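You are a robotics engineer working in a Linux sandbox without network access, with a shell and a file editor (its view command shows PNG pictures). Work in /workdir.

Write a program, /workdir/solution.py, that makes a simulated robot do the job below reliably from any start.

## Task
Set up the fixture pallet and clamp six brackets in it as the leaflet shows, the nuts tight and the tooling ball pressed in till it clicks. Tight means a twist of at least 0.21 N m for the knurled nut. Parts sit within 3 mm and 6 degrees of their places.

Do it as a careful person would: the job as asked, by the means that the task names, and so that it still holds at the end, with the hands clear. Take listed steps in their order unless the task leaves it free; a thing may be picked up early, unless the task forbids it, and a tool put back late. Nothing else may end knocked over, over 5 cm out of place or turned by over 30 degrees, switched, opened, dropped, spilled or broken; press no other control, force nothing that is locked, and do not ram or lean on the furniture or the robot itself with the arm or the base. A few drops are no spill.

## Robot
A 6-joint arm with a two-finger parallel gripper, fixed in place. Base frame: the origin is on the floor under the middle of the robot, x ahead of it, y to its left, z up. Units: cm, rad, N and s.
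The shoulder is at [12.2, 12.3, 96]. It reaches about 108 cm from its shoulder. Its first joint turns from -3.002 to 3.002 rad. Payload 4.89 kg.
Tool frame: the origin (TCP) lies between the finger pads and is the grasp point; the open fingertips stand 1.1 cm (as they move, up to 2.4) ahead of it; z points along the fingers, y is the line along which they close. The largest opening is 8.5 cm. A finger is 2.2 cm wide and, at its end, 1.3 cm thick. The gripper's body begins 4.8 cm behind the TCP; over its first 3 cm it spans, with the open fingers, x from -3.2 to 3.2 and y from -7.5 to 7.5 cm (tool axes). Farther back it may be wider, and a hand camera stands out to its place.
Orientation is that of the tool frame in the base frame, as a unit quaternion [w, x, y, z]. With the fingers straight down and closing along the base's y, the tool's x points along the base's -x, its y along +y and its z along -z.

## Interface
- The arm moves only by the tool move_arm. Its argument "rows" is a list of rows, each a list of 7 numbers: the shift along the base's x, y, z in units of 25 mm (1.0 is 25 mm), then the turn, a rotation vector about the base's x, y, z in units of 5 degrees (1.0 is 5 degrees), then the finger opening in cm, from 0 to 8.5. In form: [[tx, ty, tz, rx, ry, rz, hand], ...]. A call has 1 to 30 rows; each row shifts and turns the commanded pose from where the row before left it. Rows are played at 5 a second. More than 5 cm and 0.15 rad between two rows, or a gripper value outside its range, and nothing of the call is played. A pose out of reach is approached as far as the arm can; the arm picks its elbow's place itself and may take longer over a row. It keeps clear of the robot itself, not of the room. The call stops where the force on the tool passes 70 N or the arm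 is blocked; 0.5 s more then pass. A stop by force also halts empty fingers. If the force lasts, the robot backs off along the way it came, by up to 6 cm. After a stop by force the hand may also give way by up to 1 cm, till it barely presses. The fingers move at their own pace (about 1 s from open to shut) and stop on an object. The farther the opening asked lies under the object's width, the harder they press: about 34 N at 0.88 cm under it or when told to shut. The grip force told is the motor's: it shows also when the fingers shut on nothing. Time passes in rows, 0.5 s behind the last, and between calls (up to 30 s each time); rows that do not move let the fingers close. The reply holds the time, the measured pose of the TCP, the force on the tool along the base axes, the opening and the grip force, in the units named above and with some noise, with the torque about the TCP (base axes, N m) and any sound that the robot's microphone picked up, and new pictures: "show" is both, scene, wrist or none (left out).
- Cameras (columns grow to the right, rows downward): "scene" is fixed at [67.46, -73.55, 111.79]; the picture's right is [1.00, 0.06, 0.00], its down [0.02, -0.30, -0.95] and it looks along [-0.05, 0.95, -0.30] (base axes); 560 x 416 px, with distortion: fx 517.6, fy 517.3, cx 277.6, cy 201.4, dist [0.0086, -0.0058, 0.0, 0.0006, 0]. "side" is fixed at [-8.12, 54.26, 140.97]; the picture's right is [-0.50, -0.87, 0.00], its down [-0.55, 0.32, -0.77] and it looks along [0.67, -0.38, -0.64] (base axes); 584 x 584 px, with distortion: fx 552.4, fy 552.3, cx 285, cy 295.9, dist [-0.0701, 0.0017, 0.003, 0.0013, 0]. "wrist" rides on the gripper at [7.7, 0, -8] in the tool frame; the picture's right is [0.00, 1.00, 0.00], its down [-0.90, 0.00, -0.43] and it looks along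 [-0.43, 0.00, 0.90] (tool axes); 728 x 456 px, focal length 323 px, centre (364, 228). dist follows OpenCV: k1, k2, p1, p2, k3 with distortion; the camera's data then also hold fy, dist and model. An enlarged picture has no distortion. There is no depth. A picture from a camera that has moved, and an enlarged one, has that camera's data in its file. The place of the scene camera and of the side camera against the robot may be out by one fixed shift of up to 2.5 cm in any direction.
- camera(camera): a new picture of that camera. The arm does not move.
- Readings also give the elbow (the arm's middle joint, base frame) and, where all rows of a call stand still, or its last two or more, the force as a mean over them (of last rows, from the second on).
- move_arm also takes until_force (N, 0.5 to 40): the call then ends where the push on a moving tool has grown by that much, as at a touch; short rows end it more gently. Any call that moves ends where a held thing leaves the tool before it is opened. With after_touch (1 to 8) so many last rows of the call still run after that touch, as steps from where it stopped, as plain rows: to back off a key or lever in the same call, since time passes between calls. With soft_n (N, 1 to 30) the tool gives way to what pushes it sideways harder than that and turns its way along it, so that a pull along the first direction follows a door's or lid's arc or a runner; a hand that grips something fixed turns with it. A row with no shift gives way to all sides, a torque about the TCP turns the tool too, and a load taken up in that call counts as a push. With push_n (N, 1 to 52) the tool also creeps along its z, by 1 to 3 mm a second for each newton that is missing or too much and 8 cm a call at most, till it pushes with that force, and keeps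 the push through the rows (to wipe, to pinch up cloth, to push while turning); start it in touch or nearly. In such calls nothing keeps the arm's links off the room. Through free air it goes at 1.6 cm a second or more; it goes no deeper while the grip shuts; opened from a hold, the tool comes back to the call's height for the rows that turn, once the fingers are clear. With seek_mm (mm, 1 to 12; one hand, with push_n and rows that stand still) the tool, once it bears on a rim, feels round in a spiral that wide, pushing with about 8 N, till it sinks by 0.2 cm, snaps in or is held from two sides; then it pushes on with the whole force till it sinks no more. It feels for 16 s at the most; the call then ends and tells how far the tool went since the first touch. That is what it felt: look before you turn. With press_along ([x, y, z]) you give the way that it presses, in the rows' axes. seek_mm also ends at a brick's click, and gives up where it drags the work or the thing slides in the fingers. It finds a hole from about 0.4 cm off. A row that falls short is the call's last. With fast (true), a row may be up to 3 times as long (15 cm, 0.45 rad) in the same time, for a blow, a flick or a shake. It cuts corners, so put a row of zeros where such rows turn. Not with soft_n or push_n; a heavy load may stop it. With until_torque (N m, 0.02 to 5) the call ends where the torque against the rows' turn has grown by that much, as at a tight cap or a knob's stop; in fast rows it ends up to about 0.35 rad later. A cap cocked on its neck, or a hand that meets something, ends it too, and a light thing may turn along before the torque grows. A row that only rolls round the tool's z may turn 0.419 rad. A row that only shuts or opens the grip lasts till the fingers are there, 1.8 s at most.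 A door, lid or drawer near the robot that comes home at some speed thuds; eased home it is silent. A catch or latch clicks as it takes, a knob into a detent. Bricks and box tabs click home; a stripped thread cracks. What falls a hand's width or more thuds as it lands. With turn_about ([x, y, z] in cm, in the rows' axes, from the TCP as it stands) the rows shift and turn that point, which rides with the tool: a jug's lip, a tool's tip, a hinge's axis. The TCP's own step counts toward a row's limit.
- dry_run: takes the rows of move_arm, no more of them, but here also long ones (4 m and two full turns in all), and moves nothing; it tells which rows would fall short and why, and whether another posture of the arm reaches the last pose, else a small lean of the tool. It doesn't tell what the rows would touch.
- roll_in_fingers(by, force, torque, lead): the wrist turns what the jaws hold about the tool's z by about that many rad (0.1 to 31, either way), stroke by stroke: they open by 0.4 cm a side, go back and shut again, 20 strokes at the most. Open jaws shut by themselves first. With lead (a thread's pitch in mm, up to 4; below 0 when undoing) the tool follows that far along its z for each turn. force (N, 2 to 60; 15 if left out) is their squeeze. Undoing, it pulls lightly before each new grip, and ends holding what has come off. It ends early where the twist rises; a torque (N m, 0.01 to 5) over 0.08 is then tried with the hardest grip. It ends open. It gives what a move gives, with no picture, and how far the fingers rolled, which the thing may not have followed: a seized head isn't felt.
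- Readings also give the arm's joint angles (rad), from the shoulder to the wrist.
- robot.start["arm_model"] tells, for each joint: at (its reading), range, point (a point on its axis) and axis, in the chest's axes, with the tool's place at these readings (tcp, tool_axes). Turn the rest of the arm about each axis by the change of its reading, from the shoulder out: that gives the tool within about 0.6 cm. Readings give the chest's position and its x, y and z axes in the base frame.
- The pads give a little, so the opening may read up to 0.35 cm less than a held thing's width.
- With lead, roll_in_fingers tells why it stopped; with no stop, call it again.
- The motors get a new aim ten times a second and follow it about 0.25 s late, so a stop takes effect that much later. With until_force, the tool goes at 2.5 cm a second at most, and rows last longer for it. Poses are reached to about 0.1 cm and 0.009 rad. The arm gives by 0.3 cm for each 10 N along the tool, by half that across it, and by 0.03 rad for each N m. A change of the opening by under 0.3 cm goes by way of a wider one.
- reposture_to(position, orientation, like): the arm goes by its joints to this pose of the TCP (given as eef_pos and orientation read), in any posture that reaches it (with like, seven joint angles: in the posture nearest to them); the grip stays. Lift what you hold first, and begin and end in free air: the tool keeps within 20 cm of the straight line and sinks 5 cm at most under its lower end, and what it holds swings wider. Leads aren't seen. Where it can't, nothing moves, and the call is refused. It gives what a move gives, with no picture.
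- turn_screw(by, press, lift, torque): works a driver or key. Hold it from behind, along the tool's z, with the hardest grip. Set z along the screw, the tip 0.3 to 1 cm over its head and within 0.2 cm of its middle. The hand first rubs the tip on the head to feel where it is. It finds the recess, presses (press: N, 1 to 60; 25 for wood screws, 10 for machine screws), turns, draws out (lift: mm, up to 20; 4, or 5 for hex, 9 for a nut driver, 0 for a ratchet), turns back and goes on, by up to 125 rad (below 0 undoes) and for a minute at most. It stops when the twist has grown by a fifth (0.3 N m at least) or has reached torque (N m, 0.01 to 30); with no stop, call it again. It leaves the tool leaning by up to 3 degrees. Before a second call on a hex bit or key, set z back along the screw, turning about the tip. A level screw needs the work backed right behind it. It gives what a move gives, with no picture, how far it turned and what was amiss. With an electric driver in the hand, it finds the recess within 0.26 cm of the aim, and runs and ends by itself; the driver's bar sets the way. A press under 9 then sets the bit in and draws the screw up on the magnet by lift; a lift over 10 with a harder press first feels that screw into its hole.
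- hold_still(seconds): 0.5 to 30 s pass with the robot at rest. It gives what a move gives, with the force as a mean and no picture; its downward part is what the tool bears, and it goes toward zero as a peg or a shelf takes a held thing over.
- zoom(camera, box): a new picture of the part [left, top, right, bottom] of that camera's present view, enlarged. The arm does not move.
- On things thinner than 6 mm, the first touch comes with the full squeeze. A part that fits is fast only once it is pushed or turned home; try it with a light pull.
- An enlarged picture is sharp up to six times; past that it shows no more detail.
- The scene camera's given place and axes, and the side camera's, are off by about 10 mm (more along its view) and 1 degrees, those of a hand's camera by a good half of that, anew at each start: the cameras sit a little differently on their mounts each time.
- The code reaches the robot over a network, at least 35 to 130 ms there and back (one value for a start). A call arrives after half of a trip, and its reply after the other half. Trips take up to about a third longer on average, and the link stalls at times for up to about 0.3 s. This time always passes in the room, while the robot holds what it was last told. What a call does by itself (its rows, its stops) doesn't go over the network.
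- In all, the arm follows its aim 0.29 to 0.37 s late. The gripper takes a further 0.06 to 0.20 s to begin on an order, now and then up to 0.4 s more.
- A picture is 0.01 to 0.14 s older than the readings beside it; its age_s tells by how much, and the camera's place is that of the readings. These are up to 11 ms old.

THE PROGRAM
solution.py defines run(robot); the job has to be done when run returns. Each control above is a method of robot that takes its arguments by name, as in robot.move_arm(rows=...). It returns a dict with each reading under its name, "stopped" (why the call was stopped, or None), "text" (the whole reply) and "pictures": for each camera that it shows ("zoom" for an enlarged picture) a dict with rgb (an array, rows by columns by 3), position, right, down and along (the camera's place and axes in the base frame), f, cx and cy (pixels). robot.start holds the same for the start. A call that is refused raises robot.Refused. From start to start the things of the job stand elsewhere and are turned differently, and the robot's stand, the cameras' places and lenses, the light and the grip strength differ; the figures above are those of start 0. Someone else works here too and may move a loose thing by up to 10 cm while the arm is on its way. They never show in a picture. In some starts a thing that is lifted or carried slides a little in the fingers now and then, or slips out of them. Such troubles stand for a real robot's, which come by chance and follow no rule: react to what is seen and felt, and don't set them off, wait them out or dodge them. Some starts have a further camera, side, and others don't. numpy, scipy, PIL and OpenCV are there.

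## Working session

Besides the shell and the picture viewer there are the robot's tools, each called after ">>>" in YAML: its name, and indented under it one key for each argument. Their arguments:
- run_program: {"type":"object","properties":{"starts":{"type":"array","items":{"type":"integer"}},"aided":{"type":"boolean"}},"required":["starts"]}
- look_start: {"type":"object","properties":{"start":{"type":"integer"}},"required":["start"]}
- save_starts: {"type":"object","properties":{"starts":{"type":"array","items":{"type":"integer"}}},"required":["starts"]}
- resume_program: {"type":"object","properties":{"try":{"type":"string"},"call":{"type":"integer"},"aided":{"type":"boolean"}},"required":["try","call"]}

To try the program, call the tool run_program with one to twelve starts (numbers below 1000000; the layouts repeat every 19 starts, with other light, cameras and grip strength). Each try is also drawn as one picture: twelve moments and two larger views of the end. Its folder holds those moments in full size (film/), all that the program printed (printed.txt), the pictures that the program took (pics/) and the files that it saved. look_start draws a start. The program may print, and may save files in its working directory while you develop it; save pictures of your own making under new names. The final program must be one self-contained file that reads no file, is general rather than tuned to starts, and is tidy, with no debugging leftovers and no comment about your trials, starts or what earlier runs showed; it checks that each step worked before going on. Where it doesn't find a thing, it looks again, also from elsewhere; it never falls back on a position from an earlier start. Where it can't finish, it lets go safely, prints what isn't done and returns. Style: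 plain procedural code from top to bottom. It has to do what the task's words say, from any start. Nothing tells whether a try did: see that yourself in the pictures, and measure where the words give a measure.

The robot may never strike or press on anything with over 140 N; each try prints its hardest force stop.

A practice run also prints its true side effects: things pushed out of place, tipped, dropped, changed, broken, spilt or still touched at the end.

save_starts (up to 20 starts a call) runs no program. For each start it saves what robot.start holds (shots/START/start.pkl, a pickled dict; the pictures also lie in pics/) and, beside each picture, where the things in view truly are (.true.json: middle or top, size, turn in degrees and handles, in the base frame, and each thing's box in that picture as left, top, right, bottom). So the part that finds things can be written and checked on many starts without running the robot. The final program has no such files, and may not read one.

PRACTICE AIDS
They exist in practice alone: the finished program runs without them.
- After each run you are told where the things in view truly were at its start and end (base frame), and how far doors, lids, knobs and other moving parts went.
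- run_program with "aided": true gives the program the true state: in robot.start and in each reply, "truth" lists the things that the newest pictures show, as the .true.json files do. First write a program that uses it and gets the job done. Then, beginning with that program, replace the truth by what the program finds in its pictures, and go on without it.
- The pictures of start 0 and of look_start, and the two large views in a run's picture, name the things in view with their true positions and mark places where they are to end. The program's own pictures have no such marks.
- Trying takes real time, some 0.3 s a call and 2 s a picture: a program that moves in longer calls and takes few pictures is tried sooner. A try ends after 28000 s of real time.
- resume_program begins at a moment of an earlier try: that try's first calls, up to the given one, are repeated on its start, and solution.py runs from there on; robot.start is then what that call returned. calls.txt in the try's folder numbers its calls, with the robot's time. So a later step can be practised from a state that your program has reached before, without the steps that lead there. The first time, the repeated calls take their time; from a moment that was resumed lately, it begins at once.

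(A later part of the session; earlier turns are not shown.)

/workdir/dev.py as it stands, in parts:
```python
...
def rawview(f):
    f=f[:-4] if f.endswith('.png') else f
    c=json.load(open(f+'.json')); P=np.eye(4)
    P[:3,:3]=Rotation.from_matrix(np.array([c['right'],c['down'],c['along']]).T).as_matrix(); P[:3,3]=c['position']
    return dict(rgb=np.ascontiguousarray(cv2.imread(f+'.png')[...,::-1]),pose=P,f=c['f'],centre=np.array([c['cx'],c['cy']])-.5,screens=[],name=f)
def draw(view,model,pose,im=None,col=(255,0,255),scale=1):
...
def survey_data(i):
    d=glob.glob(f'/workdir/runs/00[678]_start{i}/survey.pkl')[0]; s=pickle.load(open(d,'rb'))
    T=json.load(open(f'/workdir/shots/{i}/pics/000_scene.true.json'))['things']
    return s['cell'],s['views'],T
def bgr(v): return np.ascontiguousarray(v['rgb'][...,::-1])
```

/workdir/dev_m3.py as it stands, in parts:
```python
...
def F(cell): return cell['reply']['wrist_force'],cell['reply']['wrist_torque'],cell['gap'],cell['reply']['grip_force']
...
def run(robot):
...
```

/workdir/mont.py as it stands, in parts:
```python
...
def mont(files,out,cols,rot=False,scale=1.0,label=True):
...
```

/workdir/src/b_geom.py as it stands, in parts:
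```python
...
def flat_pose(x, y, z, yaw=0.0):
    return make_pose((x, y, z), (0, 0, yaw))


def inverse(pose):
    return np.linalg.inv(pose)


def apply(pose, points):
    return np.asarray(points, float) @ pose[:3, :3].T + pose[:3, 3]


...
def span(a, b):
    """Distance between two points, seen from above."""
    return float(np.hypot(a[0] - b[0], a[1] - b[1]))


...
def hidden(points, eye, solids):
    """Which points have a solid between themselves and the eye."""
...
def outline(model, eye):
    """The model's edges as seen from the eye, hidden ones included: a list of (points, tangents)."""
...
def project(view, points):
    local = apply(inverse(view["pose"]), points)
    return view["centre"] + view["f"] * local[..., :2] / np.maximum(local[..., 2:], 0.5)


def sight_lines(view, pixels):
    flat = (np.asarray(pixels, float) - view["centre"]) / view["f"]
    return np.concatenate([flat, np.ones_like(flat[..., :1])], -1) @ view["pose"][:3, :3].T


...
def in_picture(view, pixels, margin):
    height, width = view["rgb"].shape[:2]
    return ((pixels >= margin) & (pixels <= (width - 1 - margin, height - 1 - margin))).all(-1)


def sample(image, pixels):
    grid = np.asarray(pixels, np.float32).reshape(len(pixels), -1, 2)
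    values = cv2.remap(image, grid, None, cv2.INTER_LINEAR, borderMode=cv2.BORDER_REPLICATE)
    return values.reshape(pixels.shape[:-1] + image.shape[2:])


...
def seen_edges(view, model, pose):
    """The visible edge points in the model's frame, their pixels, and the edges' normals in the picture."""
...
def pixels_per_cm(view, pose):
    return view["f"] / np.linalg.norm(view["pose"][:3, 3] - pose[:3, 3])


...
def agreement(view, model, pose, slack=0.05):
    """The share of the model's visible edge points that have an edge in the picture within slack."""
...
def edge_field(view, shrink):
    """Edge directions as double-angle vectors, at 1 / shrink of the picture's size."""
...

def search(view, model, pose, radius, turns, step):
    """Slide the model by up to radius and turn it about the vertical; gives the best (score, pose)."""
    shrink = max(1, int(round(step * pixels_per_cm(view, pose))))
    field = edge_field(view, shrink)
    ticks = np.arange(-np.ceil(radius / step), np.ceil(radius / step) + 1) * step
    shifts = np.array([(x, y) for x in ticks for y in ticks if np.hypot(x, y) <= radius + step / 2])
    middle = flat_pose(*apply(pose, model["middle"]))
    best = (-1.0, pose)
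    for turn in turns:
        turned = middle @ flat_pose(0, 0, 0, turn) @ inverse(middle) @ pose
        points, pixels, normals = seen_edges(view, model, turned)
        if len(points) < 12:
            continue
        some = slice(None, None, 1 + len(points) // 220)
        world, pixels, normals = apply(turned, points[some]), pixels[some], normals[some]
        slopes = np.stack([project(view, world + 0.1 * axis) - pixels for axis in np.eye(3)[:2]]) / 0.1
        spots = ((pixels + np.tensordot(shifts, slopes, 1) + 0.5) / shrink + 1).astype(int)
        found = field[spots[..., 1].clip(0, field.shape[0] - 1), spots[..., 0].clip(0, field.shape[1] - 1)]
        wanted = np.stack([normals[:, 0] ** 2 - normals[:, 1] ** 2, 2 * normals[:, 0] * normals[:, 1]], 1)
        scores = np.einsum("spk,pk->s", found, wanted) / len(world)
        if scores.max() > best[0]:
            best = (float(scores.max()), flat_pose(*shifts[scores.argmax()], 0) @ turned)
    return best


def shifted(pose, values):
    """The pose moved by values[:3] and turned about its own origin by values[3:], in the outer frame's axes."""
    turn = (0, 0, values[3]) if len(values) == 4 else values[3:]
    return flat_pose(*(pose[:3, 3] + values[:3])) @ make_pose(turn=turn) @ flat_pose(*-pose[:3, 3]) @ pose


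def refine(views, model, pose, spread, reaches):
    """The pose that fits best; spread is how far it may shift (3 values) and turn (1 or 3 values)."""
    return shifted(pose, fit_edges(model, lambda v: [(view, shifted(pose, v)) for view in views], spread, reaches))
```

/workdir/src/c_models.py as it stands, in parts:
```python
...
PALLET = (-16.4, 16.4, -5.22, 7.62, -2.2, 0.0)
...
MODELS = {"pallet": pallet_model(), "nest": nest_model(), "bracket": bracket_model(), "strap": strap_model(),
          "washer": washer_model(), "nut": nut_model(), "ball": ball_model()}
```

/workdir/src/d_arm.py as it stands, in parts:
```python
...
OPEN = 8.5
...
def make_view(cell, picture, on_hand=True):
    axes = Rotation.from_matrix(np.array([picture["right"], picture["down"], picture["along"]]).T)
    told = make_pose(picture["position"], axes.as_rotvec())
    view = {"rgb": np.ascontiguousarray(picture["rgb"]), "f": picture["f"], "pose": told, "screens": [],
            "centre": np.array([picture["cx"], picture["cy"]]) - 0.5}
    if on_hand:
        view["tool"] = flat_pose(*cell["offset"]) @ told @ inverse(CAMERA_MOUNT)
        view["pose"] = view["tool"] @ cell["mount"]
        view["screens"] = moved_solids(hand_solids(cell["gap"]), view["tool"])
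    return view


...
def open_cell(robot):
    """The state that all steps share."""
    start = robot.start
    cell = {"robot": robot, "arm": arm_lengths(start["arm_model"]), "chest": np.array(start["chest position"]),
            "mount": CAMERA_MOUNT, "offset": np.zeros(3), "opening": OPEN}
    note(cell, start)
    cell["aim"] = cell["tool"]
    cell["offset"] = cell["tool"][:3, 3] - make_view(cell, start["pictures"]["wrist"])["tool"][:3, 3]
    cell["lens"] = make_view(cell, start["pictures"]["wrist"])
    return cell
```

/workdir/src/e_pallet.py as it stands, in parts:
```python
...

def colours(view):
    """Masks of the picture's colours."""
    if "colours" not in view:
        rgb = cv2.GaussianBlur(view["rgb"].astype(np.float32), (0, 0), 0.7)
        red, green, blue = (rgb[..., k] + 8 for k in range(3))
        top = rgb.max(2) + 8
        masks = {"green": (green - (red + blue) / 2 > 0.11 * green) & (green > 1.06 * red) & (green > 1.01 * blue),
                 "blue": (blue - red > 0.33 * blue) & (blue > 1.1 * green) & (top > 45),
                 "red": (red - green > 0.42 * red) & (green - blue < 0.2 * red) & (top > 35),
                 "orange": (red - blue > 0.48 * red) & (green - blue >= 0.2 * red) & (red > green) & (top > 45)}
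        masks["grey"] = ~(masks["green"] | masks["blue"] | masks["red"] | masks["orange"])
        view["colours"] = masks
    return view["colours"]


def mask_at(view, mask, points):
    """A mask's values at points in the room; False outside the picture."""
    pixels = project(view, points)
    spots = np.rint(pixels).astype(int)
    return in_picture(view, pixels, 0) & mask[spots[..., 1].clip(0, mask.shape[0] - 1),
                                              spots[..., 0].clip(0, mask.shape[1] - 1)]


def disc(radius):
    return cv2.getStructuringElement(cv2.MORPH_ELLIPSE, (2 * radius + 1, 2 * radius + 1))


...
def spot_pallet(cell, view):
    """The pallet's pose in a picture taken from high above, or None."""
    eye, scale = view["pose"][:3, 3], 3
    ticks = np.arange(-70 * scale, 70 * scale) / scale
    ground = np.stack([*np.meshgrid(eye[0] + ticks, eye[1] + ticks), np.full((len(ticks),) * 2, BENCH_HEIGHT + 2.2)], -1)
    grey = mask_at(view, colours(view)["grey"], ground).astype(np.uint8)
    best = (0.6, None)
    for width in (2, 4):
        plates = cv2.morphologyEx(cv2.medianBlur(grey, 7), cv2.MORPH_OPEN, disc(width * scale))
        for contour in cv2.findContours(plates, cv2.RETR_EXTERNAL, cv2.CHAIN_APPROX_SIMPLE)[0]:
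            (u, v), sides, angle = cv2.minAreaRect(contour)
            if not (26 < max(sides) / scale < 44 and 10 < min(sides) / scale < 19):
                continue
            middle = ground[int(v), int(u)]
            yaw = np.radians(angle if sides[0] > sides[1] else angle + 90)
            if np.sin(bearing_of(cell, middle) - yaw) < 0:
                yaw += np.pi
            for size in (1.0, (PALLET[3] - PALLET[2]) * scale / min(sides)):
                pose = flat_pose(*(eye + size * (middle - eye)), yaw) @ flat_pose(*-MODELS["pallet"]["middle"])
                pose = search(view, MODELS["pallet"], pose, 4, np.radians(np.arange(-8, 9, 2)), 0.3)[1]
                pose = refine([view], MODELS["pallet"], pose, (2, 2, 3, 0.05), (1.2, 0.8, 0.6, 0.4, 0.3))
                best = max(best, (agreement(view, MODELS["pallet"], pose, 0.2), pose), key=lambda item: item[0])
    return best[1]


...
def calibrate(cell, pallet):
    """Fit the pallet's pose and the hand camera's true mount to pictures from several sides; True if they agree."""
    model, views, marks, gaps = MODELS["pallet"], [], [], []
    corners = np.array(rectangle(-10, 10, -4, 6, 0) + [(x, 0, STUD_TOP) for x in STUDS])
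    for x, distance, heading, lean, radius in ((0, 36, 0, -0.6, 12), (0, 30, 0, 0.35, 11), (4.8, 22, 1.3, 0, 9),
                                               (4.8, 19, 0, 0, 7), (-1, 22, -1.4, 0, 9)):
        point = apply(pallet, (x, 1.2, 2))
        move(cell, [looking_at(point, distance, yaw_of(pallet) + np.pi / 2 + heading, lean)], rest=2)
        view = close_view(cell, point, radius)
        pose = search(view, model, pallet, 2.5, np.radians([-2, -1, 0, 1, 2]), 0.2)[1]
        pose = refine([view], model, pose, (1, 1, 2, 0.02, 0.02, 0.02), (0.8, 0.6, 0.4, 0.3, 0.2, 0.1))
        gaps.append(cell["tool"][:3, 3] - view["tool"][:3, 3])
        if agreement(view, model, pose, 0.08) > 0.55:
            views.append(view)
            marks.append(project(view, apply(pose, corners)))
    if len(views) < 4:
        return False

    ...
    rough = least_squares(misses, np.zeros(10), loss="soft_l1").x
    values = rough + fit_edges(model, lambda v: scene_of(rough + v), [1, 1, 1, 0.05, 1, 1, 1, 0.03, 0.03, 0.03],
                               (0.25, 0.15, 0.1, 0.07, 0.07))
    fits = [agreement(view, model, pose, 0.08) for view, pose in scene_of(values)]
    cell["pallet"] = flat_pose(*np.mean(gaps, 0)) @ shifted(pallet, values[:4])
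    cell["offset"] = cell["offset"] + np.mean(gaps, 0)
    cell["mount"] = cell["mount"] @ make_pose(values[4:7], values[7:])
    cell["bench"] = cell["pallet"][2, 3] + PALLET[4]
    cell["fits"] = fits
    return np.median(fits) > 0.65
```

View /workdir/m.png

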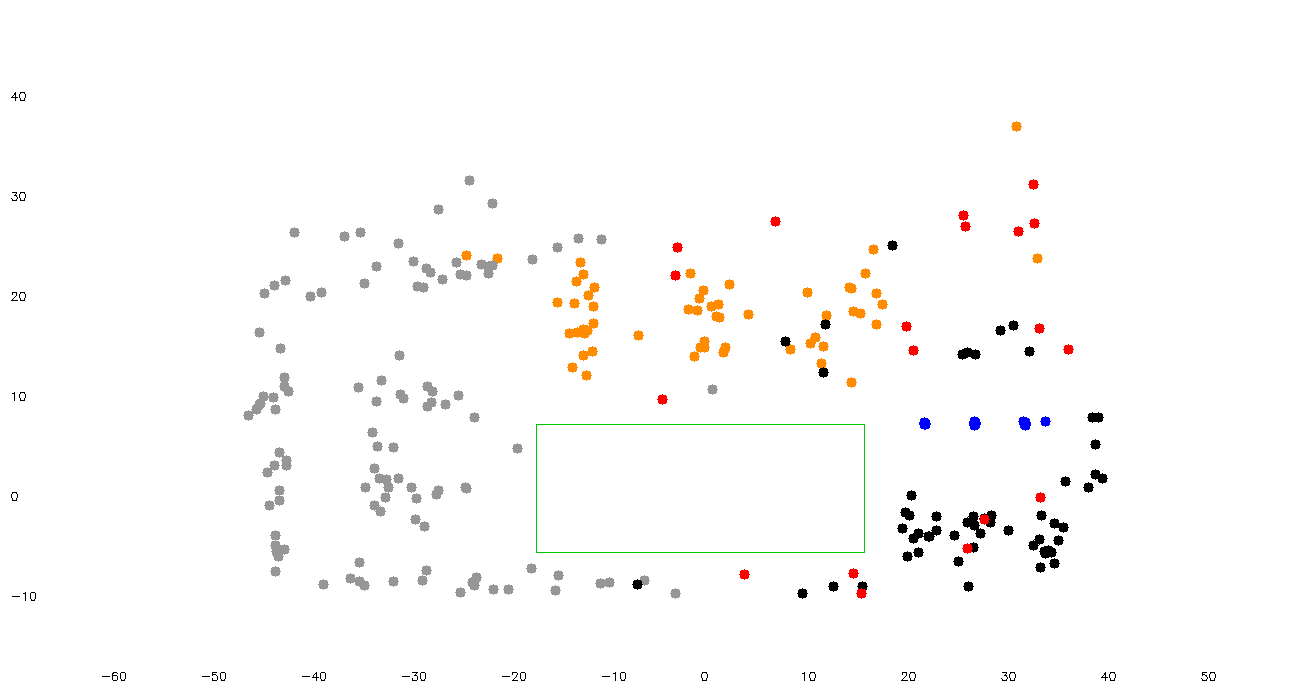

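```bash
cd /workdir && cat > t7.py <<'E'
from dev import *
names={'twin nest':'nest','pallet bracket':'bracket','strap clamp':'strap','thick washer':'washer','knurled nut':'nut'}
import collections
R=collections.defaultdict(list)
def spots(model):
    p=np.vstack([e[0] for e in model['edges']]); p=p[::len(p)//60+1]
    return model['middle']+0.7*(p-model['middle'])
for i in range(19):
    cell,V,T=survey_data(i); P=cell['pallet']
    T=T+[dict(name='black',centre=apply(P,(-48.0,-0.3,0)),yaw=-45,foot_top_z=[74,0])]*0
    for t in T:
        k=names[t['name']]; pose=flat_pose(*t['centre'][:2],t['foot_top_z'][0],np.radians(t['yaw']))
        for v in V:
            w=apply(pose,spots(MODELS[k])); px=project(v,w)
            ok=in_picture(v,px,2)&~hidden(w,v['pose'][:3,3],v['screens'])
            if ok.mean()<.9: continue
            c=colours(v); g=np.median(v['rgb'][c['green']][:,1])
            val=sample(v['rgb'],px).reshape(-1,3).astype(float)
            R[k].append([np.median(val[:,1])/g,np.percentile(val[:,1],80)/g,np.percentile(val[:,1],20)/g]+[mask_at(v,c[n],w).mean() for n in ('green','blue','red','orange','grey')]+[agreement(v,MODELS[k],pose,0.15)])
for k,L in R.items():
    print(k,len(L),'med p80 p20 | green blue red orange grey | agree'); print(np.percentile(L,[0,2,10,50,90,98,100],axis=0).round(2))
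E
python3 t7.py
```

```text
nest 111 med p80 p20 | green blue red orange grey | agree
[[0.59 0.66 0.43 0.   0.   0.   0.92 0.   0.41]
 [0.62 0.68 0.47 0.   0.   0.   0.95 0.   0.43]
 [0.66 0.72 0.53 0.   0.   0.   1.   0.   0.58]
 [0.83 0.88 0.72 0.   0.   0.   1.   0.   0.83]
 [0.9  0.99 0.81 0.   0.   0.   1.   0.   0.92]
 [0.97 1.06 0.89 0.   0.   0.   1.   0.02 0.95]
 [1.07 1.16 1.   0.   0.   0.   1.   0.05 0.96]]
bracket 296 med p80 p20 | green blue red orange grey | agree
[[0.79 0.99 0.65 0.   0.   0.   0.   0.76 0.13]
 [0.84 1.07 0.7  0.   0.   0.   0.   0.88 0.34]
 [0.94 1.15 0.81 0.   0.   0.   0.   0.93 0.54]
 [1.21 1.39 0.97 0.   0.   0.   0.   1.   0.79]
 [1.57 1.64 1.36 0.03 0.03 0.   0.   1.   0.92]
 [1.72 1.78 1.57 0.09 0.09 0.   0.   1.   0.97]
 [1.8  1.82 1.72 0.21 0.19 0.   0.   1.   0.98]]
strap 183 med p80 p20 | green blue red orange grey | agree
[[0.1  0.12 0.06 0.   0.   0.   0.   0.73 0.36]
 [0.13 0.14 0.07 0.   0.   0.   0.   0.8  0.42]
 [0.18 0.2  0.09 0.   0.   0.   0.   0.81 0.55]
 [0.4  0.44 0.26 0.03 0.   0.   0.   0.97 0.86]
 [0.61 0.66 0.43 0.19 0.   0.   0.   1.   0.97]
 [0.72 0.76 0.52 0.2  0.   0.   0.   1.   1.  ]
 [0.78 0.84 0.59 0.2  0.   0.   0.   1.   1.  ]]
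washer 227 med p80 p20 | green blue red orange grey | agree
[[0.55 0.57 0.51 0.   0.   0.   0.   1.   0.31]
 [0.56 0.63 0.54 0.   0.   0.   0.   1.   0.4 ]
 [0.65 0.9  0.63 0.   0.   0.   0.   1.   0.54]
 [1.15 1.22 1.04 0.   0.   0.   0.   1.   0.8 ]
 [1.52 1.55 1.31 0.   0.   0.   0.   1.   0.96]
 [1.67 1.72 1.51 0.   0.   0.   0.   1.   1.  ]
 [1.8  1.81 1.68 0.   0.   0.   0.   1.   1.  ]]
nut 53 med p80 p20 | green blue red orange grey | agree
[[0.15 0.17 0.05 0.   0.   1.   0.   0.   0.51]
 [0.17 0.19 0.05 0.   0.   1.   0.   0.   0.53]
 [0.23 0.25 0.08 0.   0.   1.   0.   0.   0.71]
 [0.33 0.35 0.13 0.   0.   1.   0.   0.   0.91]
 [0.61 0.64 0.53 0.   0.   1.   0.   0.   0.98]
 [0.69 0.74 0.64 0.   0.   1.   0.   0.   1.  ]
 [0.69 0.74 0.64 0.   0.   1.   0.   0.   1.  ]]
```

```bash
cd /workdir && python3 - <<'E'
s=open('src/b_geom.py').read()
a=s.index('def search('); b=s.index('def shifted(')
s=s[:a]+'''def search(views, model, pose, radius, turns, step):
    """Slide the model by up to radius and turn it about the vertical; gives the pose that suits the edges best."""
    ticks = np.arange(-np.ceil(radius / step), np.ceil(radius / step) + 1) * step
    shifts = np.array([(x, y) for x in ticks for y in ticks if np.hypot(x, y) <= radius + step / 2])
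    middle = flat_pose(*apply(pose, model["middle"]))
    best = (-np.inf, pose)
    for turn in turns:
        turned, scores = middle @ flat_pose(0, 0, 0, turn) @ inverse(middle) @ pose, np.zeros(len(shifts))
        for view in views:
            points, pixels, normals = seen_edges(view, model, turned)
            if len(points) < 12:
                continue
            shrink = max(1, int(round(step * pixels_per_cm(view, pose))))
            field, some = edge_field(view, shrink), slice(None, None, 1 + len(points) // 200)
            world, pixels, normals = apply(turned, points[some]), pixels[some], normals[some]
            slopes = np.stack([project(view, world + 0.1 * axis) - pixels for axis in np.eye(3)[:2]]) / 0.1
            spots = ((pixels + np.tensordot(shifts, slopes, 1) + 0.5) / shrink + 1).astype(int)
            found = field[spots[..., 1].clip(0, field.shape[0] - 1), spots[..., 0].clip(0, field.shape[1] - 1)]
            wanted = np.stack([normals[:, 0] ** 2 - normals[:, 1] ** 2, 2 * normals[:, 0] * normals[:, 1]], 1)
            scores += np.einsum("spk,pk->s", found, wanted) / len(world)
        if scores.max() > best[0]:
            best = (scores.max(), flat_pose(*shifts[scores.argmax()], 0) @ turned)
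    return best[1]


'''+s[b:]
open('src/b_geom.py','w').write(s)
s=open('src/e_pallet.py').read()
s=s.replace('''search(view, MODELS["pallet"], pose, 4, np.radians(np.arange(-8, 9, 2)), 0.3)[1]''','''search([view], MODELS["pallet"], pose, 4, np.radians(np.arange(-8, 9, 2)), 0.3)''')
s=s.replace('''search(view, model, pallet, 2.5, np.radians([-2, -1, 0, 1, 2]), 0.2)[1]''','''search([view], model, pallet, 2.5, np.radians([-2, -1, 0, 1, 2]), 0.2)''')
s=s.replace('''    cell["fits"] = fits\n''','')
open('src/e_pallet.py','w').write(s)
E
cat > t8.py <<'E'
from dev import *
cell,V,T=survey_data(12)
v=V[2]
g=np.stack(np.meshgrid(np.arange(728),np.arange(456)),-1).reshape(-1,2)
eye=v['pose'][:3,3]
h=hidden(eye+30*sight_lines(v,g),eye,v['screens']).reshape(456,728)
im=bgr(v); im[h]=im[h]//2+np.array([100,0,100],np.uint8)
cell,V,T=survey_data(2)
mont.mont([im[::-1,::-1].copy()]+[bgr(V[k])[::-1,::-1].copy() for k in (1,2,3)],'m.png',2)
E
python3 t8.py
```

```text
(no output)
```

View /workdir/m.png

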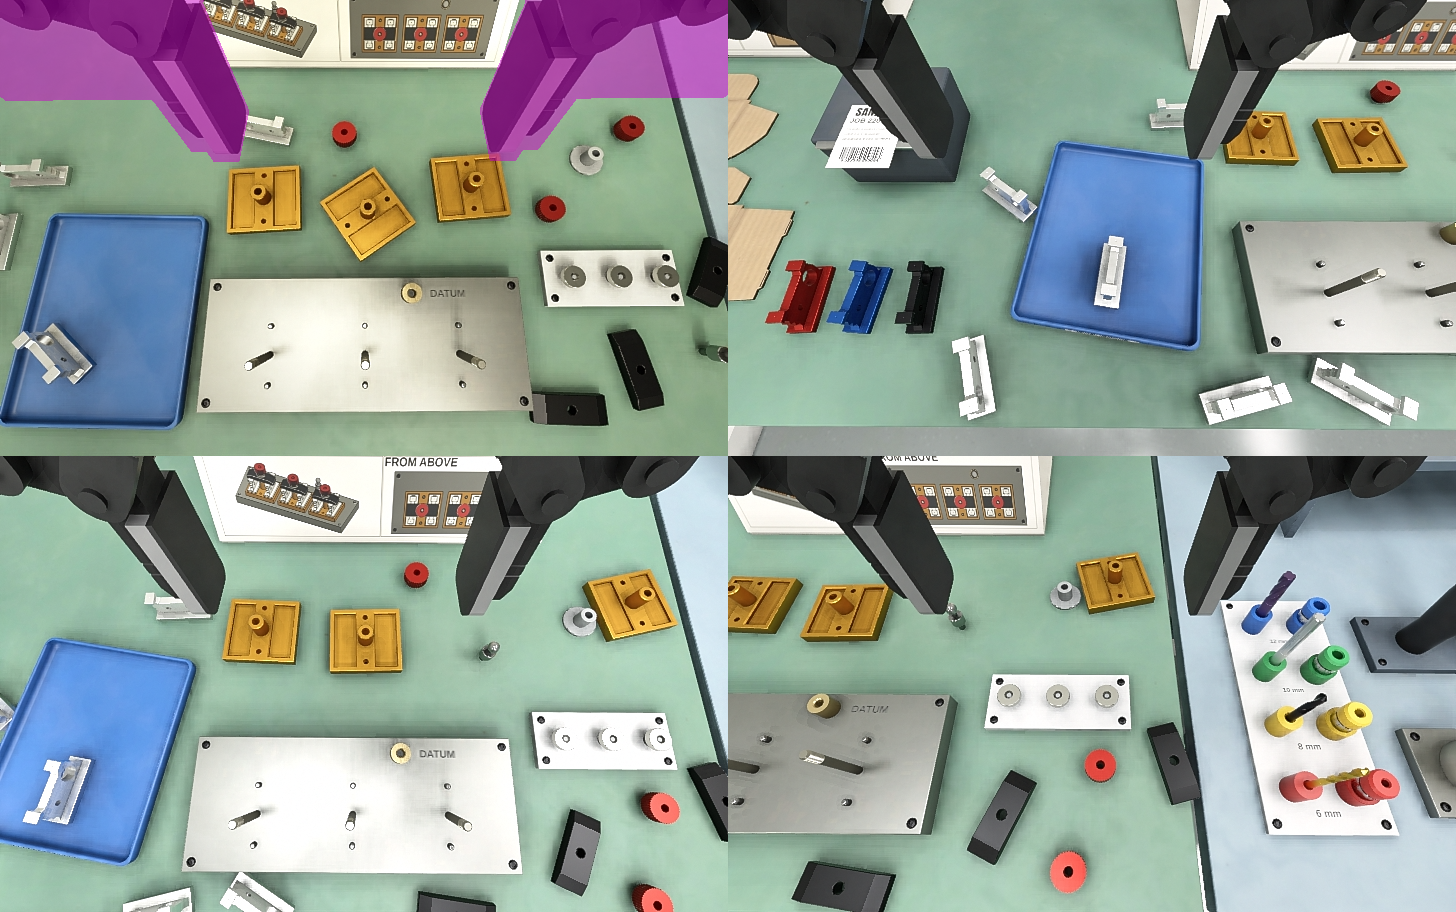

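```bash
cd /workdir && python3 - <<'E'
s=open('src/e_pallet.py').read()
a=s.index('def colours('); b=s.index('def mask_at(')
s=s[:a]+'''def colours(view):
    """Masks of the picture's colours; light and dark are told apart by the brightness of the green bench."""
    if "colours" not in view:
        rgb = cv2.GaussianBlur(view["rgb"].astype(np.float32), (0, 0), 0.7)
        red, green, blue = (rgb[..., k] + 8 for k in range(3))
        top = rgb.max(2) + 8
        masks = {"green": (green - (red + blue) / 2 > 0.11 * green) & (green > 1.06 * red) & (green > 1.01 * blue),
                 "blue": (blue - red > 0.24 * blue) & (blue > 1.08 * green) & (top > 70),
                 "red": (red - green > 0.42 * red) & (green - blue < 0.2 * red) & (top > 35),
                 "orange": (red - blue > 0.48 * red) & (green - blue >= 0.2 * red) & (red > green) & (top > 45)}
        if not view["shade"]:
            view["shade"] = float(np.median(green[masks["green"]])) if masks["green"].any() else 150.0
        masks["green"] &= green > 0.4 * view["shade"]
        masks["grey"] = ~(masks["green"] | masks["blue"] | masks["red"] | masks["orange"])
        masks["light"] = masks["grey"] & (green > 0.75 * view["shade"])
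        masks["dark"] = masks["grey"] & (green < 0.85 * view["shade"])
        masks["shiny"] = masks["grey"] | masks["green"] & (np.abs(green / cv2.blur(green, (41, 41)) - 1) > 0.15)
        view["colours"] = masks
    return view["colours"]


'''+s[b:]
open('src/e_pallet.py','w').write(s)
s=open('src/d_arm.py').read()
s=s.replace('''"screens": [],
            "centre": np.array([picture["cx"], picture["cy"]]) - 0.5}''','''"screens": [],
            "centre": np.array([picture["cx"], picture["cy"]]) - 0.5, "shade": cell["shade"]}''')
s=s.replace('''"opening": OPEN}''','''"opening": OPEN, "shade": None}''')
open('src/d_arm.py','w').write(s)
s=open('dev.py').read()
s=s.replace("""    return s['cell'],s['views'],T""","""    for v in s['views']: v.setdefault('shade',None)
    return s['cell'],s['views'],T""").replace("screens=[],name=f","screens=[],name=f,shade=None")
open('dev.py','w').write(s)
E
cat > src/f_survey.py <<'E'
# ---------------------------------------------------------------- finding the loose parts

GRID = 0.4
COLOUR = {"nest": "orange", "bracket": "light", "strap": "dark", "washer": "grey", "nut": "red", "ball": "shiny"}
TURNS = {"nest": np.radians(np.arange(0, 180, 6)), "bracket": np.radians(np.arange(0, 180, 9)),
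         "strap": np.radians(np.arange(0, 180, 9))}
FLOORS = {"washer": (1.7, 0.8, 0.0)}    # above the bench: on a peg, on the pegs' plate, on the bench


def clear_of_hand(view):
    """The pixels that the fingers leave free."""
    if "clear" not in view:
        height, width = view["rgb"].shape[:2]
        pixels = np.stack(np.meshgrid(np.arange(0, width, 4), np.arange(0, height, 4)), -1)
        eye = view["pose"][:3, 3]
        covered = hidden(eye + 30 * sight_lines(view, pixels.reshape(-1, 2)), eye, view["screens"])
        covered = cv2.dilate(covered.reshape(pixels.shape[:2]).astype(np.uint8), disc(1))
        view["clear"] = cv2.resize(covered, (width, height), interpolation=cv2.INTER_NEAREST) == 0
    return view["clear"]


def bench_grid(cell, height):
    """Points at a height above the bench, in rows and columns along the pallet's axes."""
    x, y = np.meshgrid(np.arange(-68, 60, GRID), np.arange(-20, 54, GRID))
    return apply(cell["pallet"], np.stack([x, y, np.full(x.shape, PALLET[4] + height)], -1))


def colour_share(views, points, names):
    """For each point, the share of the pictures showing it that have one of these colours there."""
    votes = seen = 0.0
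    for view in views:
        clear = clear_of_hand(view)
        votes = votes + mask_at(view, clear & np.any([colours(view)[name] for name in names], 0), points)
        seen = seen + mask_at(view, clear, points)
    return (votes / np.maximum(seen, 1)).astype(np.float32)


def bench_area(cell, views):
    """The cells of the grid that lie on the green bench, whatever stands on them."""
    green = (colour_share(views, bench_grid(cell, 0), ["green"]) > 0.6).astype(np.uint8)
    green = cv2.morphologyEx(green, cv2.MORPH_OPEN, disc(5))
    area = np.zeros_like(green)
    if green.any():
        cv2.fillConvexPoly(area, cv2.convexHull(cv2.findNonZero(green)), 1)
    return area


def body_points(model):
    """Points well inside a model's outline."""
    points = np.vstack([edge[0] for edge in model["edges"]])
    return model["middle"] + 0.7 * (points[::len(points) // 60 + 1] - model["middle"])


def best_views(views, model, pose, count):
    """The pictures that show a part whole and largest."""
    points = apply(pose, model["middle"] + 1.6 * (body_points(model) - model["middle"]))
    shown = [mask_at(view, clear_of_hand(view), points).mean() for view in views]
    order = sorted(range(len(views)), key=lambda k: -shown[k] ** 3 * pixels_per_cm(views[k], pose))
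    return [views[k] for k in order[:count] if shown[k] > max(0.5, 0.85 * max(shown))]


def likeness(views, kind, pose, slack):
    """From 0 to 1: how well the pictures show this part at this pose, by its edges and its colour."""
    model = MODELS[kind]
    points = apply(pose, body_points(model))
    tinted = np.mean([colour_share([view], points, [COLOUR[kind]]).mean() for view in views])
    return np.mean([agreement(view, model, pose, slack) for view in views]) * min(1.0, tinted / 0.6)


def find_parts(cell, views, kind):
    """The loose parts of a kind that the pictures show, as (likeness, pose), the likeliest first."""
    model, found = MODELS[kind], []
    area = cv2.dilate(bench_area(cell, views), disc(3)) > 0
    x, y = np.moveaxis(apply(inverse(cell["pallet"]), bench_grid(cell, 0))[..., :2], -1, 0)
    area &= (np.abs(x) > PALLET[1]) | (y < PALLET[2]) | (y > PALLET[3])
    if kind != "washer":
        ground = (colour_share(views, bench_grid(cell, 0.2), ["green", "blue"]) > 0.6).astype(np.uint8)
        area &= cv2.dilate(ground, disc(13 if kind == "nest" else 7)) > 0
    for floor in FLOORS.get(kind, (0.0,)):
        points = bench_grid(cell, floor + model["middle"][2])
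        share = cv2.GaussianBlur(colour_share(views, points, [COLOUR[kind]]), (0, 0), 0.5 / GRID) * area
        while share.max() > 0.55:
            place = points.reshape(-1, 3)[share.argmax()]
            share[np.linalg.norm(points - place, axis=2) < 2.8] = 0
            pose = flat_pose(*(place - model["middle"]))
            chosen = best_views(views, model, pose, 3)
            if not chosen:
                continue
            pose = search(chosen[:2], model, pose, 3.2, TURNS.get(kind, [0]), 0.3 if kind in TURNS else 0.15)
            chosen = best_views(views, model, pose, 3) or chosen
            pose = refine(chosen, model, pose, (0.5, 0.5, 0.3, 0.1 if kind in TURNS else 1e-4), (0.5, 0.3, 0.2))
            found.append((likeness(chosen, kind, pose, 0.12), pose))
    parts = []
    for score, pose in sorted(found, key=lambda item: -item[0]):
        if score > 0.45 and all(span(pose[:3, 3], other[:3, 3]) > 2.0 for _, other in parts):
            parts.append((score, pose))
    return parts


E
cat > t9.py <<'E'
from dev import *
import time,sys
names={'twin nest':'nest','pallet bracket':'bracket','strap clamp':'strap','thick washer':'washer','knurled nut':'nut'}
for i in map(int,sys.argv[1:]):
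    cell,V,T=survey_data(i); P=cell['pallet']; out=[]
    for k in COLOUR:
        t0=time.time(); F=find_parts(cell,V,k); tt=[t for t in T if names[t['name']]==k]
        s=''
        for sc,p in F[:(6 if k=='bracket' else 1 if k=='ball' else 3)+2]:
            d=min([span(p[:3,3],t['centre']) for t in tt]+[99])
            s+=' %.2f'%sc+('' if d<.5 else '(%.0f,%.0f)'%tuple(apply(inverse(P),p[:3,3])[:2]))
        miss=[tuple(apply(inverse(P),t['centre'])[:2].round().astype(int).tolist()) for t in tt if min([span(p[:3,3],t['centre']) for _,p in F]+[99])>.5]
        out.append('%s%s%s %.0fs'%(k[:3],s,' MISS %s'%miss if miss else '',time.time()-t0))
    print(i,' | '.join(out),flush=True)
E
(OMP_NUM_THREADS=1 python3 t9.py 0 1 2 3 4 5 6 7 8 > o1.txt & OMP_NUM_THREADS=1 python3 t9.py 9 10 11 12 13 14 15 16 17 18 > o2.txt; wait); cat o1.txt o2.txt
```

```text
Still running in the background as job /tmp/bash_jobs.1000/4ff5a63b2131 (pid 2535).
```

```bash
cd /workdir && cat o1.txt o2.txt; top -bn1 | head -12
```

```text
0 nes 0.93 0.90 0.86 20s | bra 0.84 0.84 0.82 0.82 0.82 0.73 0.71(16,35) 0.69(14,43) 39s | str 0.90 0.86 0.82 0.66(-12,35) 0.45(-49,0) 11s | was 0.88 0.82 0.79 0.78(-3,44) 0.69(-60,17) 53s | nut 0.97(12,11) 0.96(22,2) 0.96 1s | bal 0.78(34,18) 0.75(6,33) 0.69(-13,36) 21s
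1 nes 0.94 0.87 0.74 0.46(-12,21) 16s | bra 0.87 0.87 0.85 0.78 0.75 0.70 0.58(20,37) 0.56(-13,46) 53s | str 0.93 0.91 0.89 0.56(17,38) 0.55(-5,36) 16s | was 0.90(5,46) 0.86 0.80 0.71 0.70(-59,17) 64s | nut 0.96(30,31) 0.93 0.93(29,-0) 1s | bal 0.77(27,14) 0.73(6,35) 0.62(11,36) 24s
2 nes 0.93 0.86 0.82 21s | bra 0.85 0.83 0.78 0.76 0.73 0.62 0.60(21,46) 0.56(22,43) 50s | str 0.92 0.87 0.79 0.57(17,36) 0.54(-5,37) 11s | was 0.86 0.78 0.78(2,51) 0.75 0.72(6,48) 53s | nut 0.95 0.92(32,1) 0.90(29,-8) 1s | bal 0.66(-14,47) 0.64(15,17) 0.60(4,34) 23s
9 nes 0.82 0.82 0.75 18s | bra 0.89 0.83 0.76 0.74 0.68 0.66 0.59(19,46) 0.53(-18,36) 45s | str 0.89 0.87 0.78 0.58(4,40) 0.54(-52,15) 11s | was 0.86 0.79 0.68(-10,39) 0.68(-6,39) 0.67 52s | nut 0.97 0.87(33,-2) 0.85(7,25) 1s | bal 0.73(31,14) 0.58(2,37) 0.58(-40,-0) 22s
10 nes 0.85 0.82 0.81 20s | bra 0.85 0.84 0.82 0.80 0.80 0.74 0.62(19,39) 0.61(17,48) 46s | str 0.87 0.82 0.82 0.61(2,39) 0.53(-9,37) 15s | was 0.78 0.75 0.72 0.67(-61,23) 0.67(-60,25) 57s | nut 0.97 0.97(30,31) 0.93(35,-6) 1s | bal 0.72(3,36) 0.64(32,15) 0.61(20,38) 23s
11 nes 0.86 0.85 0.80 15s | bra 0.88 0.86 0.85 0.83 0.81 0.74 0.58(-17,37) 0.55(21,46) 49s | str 0.97 0.91 0.79 0.60(7,37) 0.50(18,44) 18s | was 0.79 0.79 0.68 0.68(-10,41) 0.68(9,43) 59s | nut 0.98(19,14) 0.97(36,16) 0.96 1s | bal 0.84(24,-1) 0.65(11,38) 0.62(-3,36) 26s
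top - 10:56:27 up  1:17,  0 users,  load average: 2.01, 1.80, 1.06
Tasks: 76 total, 3 running, 73 sleep, 0 d-sleep, 0 stopped, 0 zombie
%Cpu(s): 95.7 us,  2.1 sy,  0.0 ni,  0.0 id,  0.0 wa,  0.0 hi,  0.0 si,  2.1 st 
MiB Mem :   3987.3 total,   3223.8 free,    626.7 used,    355.8 buff/cache     
MiB Swap:      0.0 total,      0.0 free,      0.0 used.   3360.6 avail Mem 

  PID USER      PR  NI    VIRT    RES    SHR S  %CPU  %MEM     TIME+ COMMAND
 2541 agent     20   0  585224 197980  54744 R  92.8   4.8   9:33.43 python3.13
 2542 agent     20   0  586112 199224  55092 R  92.8   4.9   9:35.20 python3.13
 2560 agent     20   0    8484   5580   3324 R   4.6   0.1   0:00.02 top
    1 root      10 -10   67184  12852   9816 S   0.0   0.3   0:27.00 process_a+
    2 root      20   0       0      0      0 S   0.0   0.0   0:00.00 kthreadd
```

```bash
cd /workdir && kill -- -$(cat /tmp/bash_jobs.1000/4ff5a63b2131/pid); cat > t10.py <<'E'
from dev import *
import cProfile,pstats
cell,V,T=survey_data(0)
cProfile.run("find_parts(cell,V,'strap')",'prof')
pstats.Stats('prof').sort_stats('tottime').print_stats(14)
E
OMP_NUM_THREADS=1 python3 t10.py | tail -22 | cut -c1-150
```

```text
         720561 function calls in 13.627 seconds

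   Ordered by: internal time
   List reduced from 207 to 14 due to restriction <14>

   ncalls  tottime  percall  cumtime  percall filename:lineno(function)
       37    4.183    0.113    9.945    0.269 /workdir/src/b_geom.py:265(search)
    28633    1.762    0.000    1.762    0.000 {method 'reduce' of 'numpy.ufunc' objects}
     2750    1.754    0.001    2.804    0.001 /workdir/src/b_geom.py:107(hidden)
    12869    0.495    0.000    0.508    0.000 /workdir/src/b_geom.py:21(apply)
     6535    0.421    0.000    1.176    0.000 /workdir/src/b_geom.py:145(project)
     1372    0.323    0.000    4.139    0.003 /workdir/src/b_geom.py:178(seen_edges)
     1120    0.269    0.000    0.269    0.000 {built-in method numpy._core._multiarray_umath.c_einsum}
    11156    0.235    0.000    0.235    0.000 {method 'astype' of 'numpy.ndarray' objects}
      252    0.217    0.001    0.615    0.002 /workdir/src/b_geom.py:191(match_edges)
```

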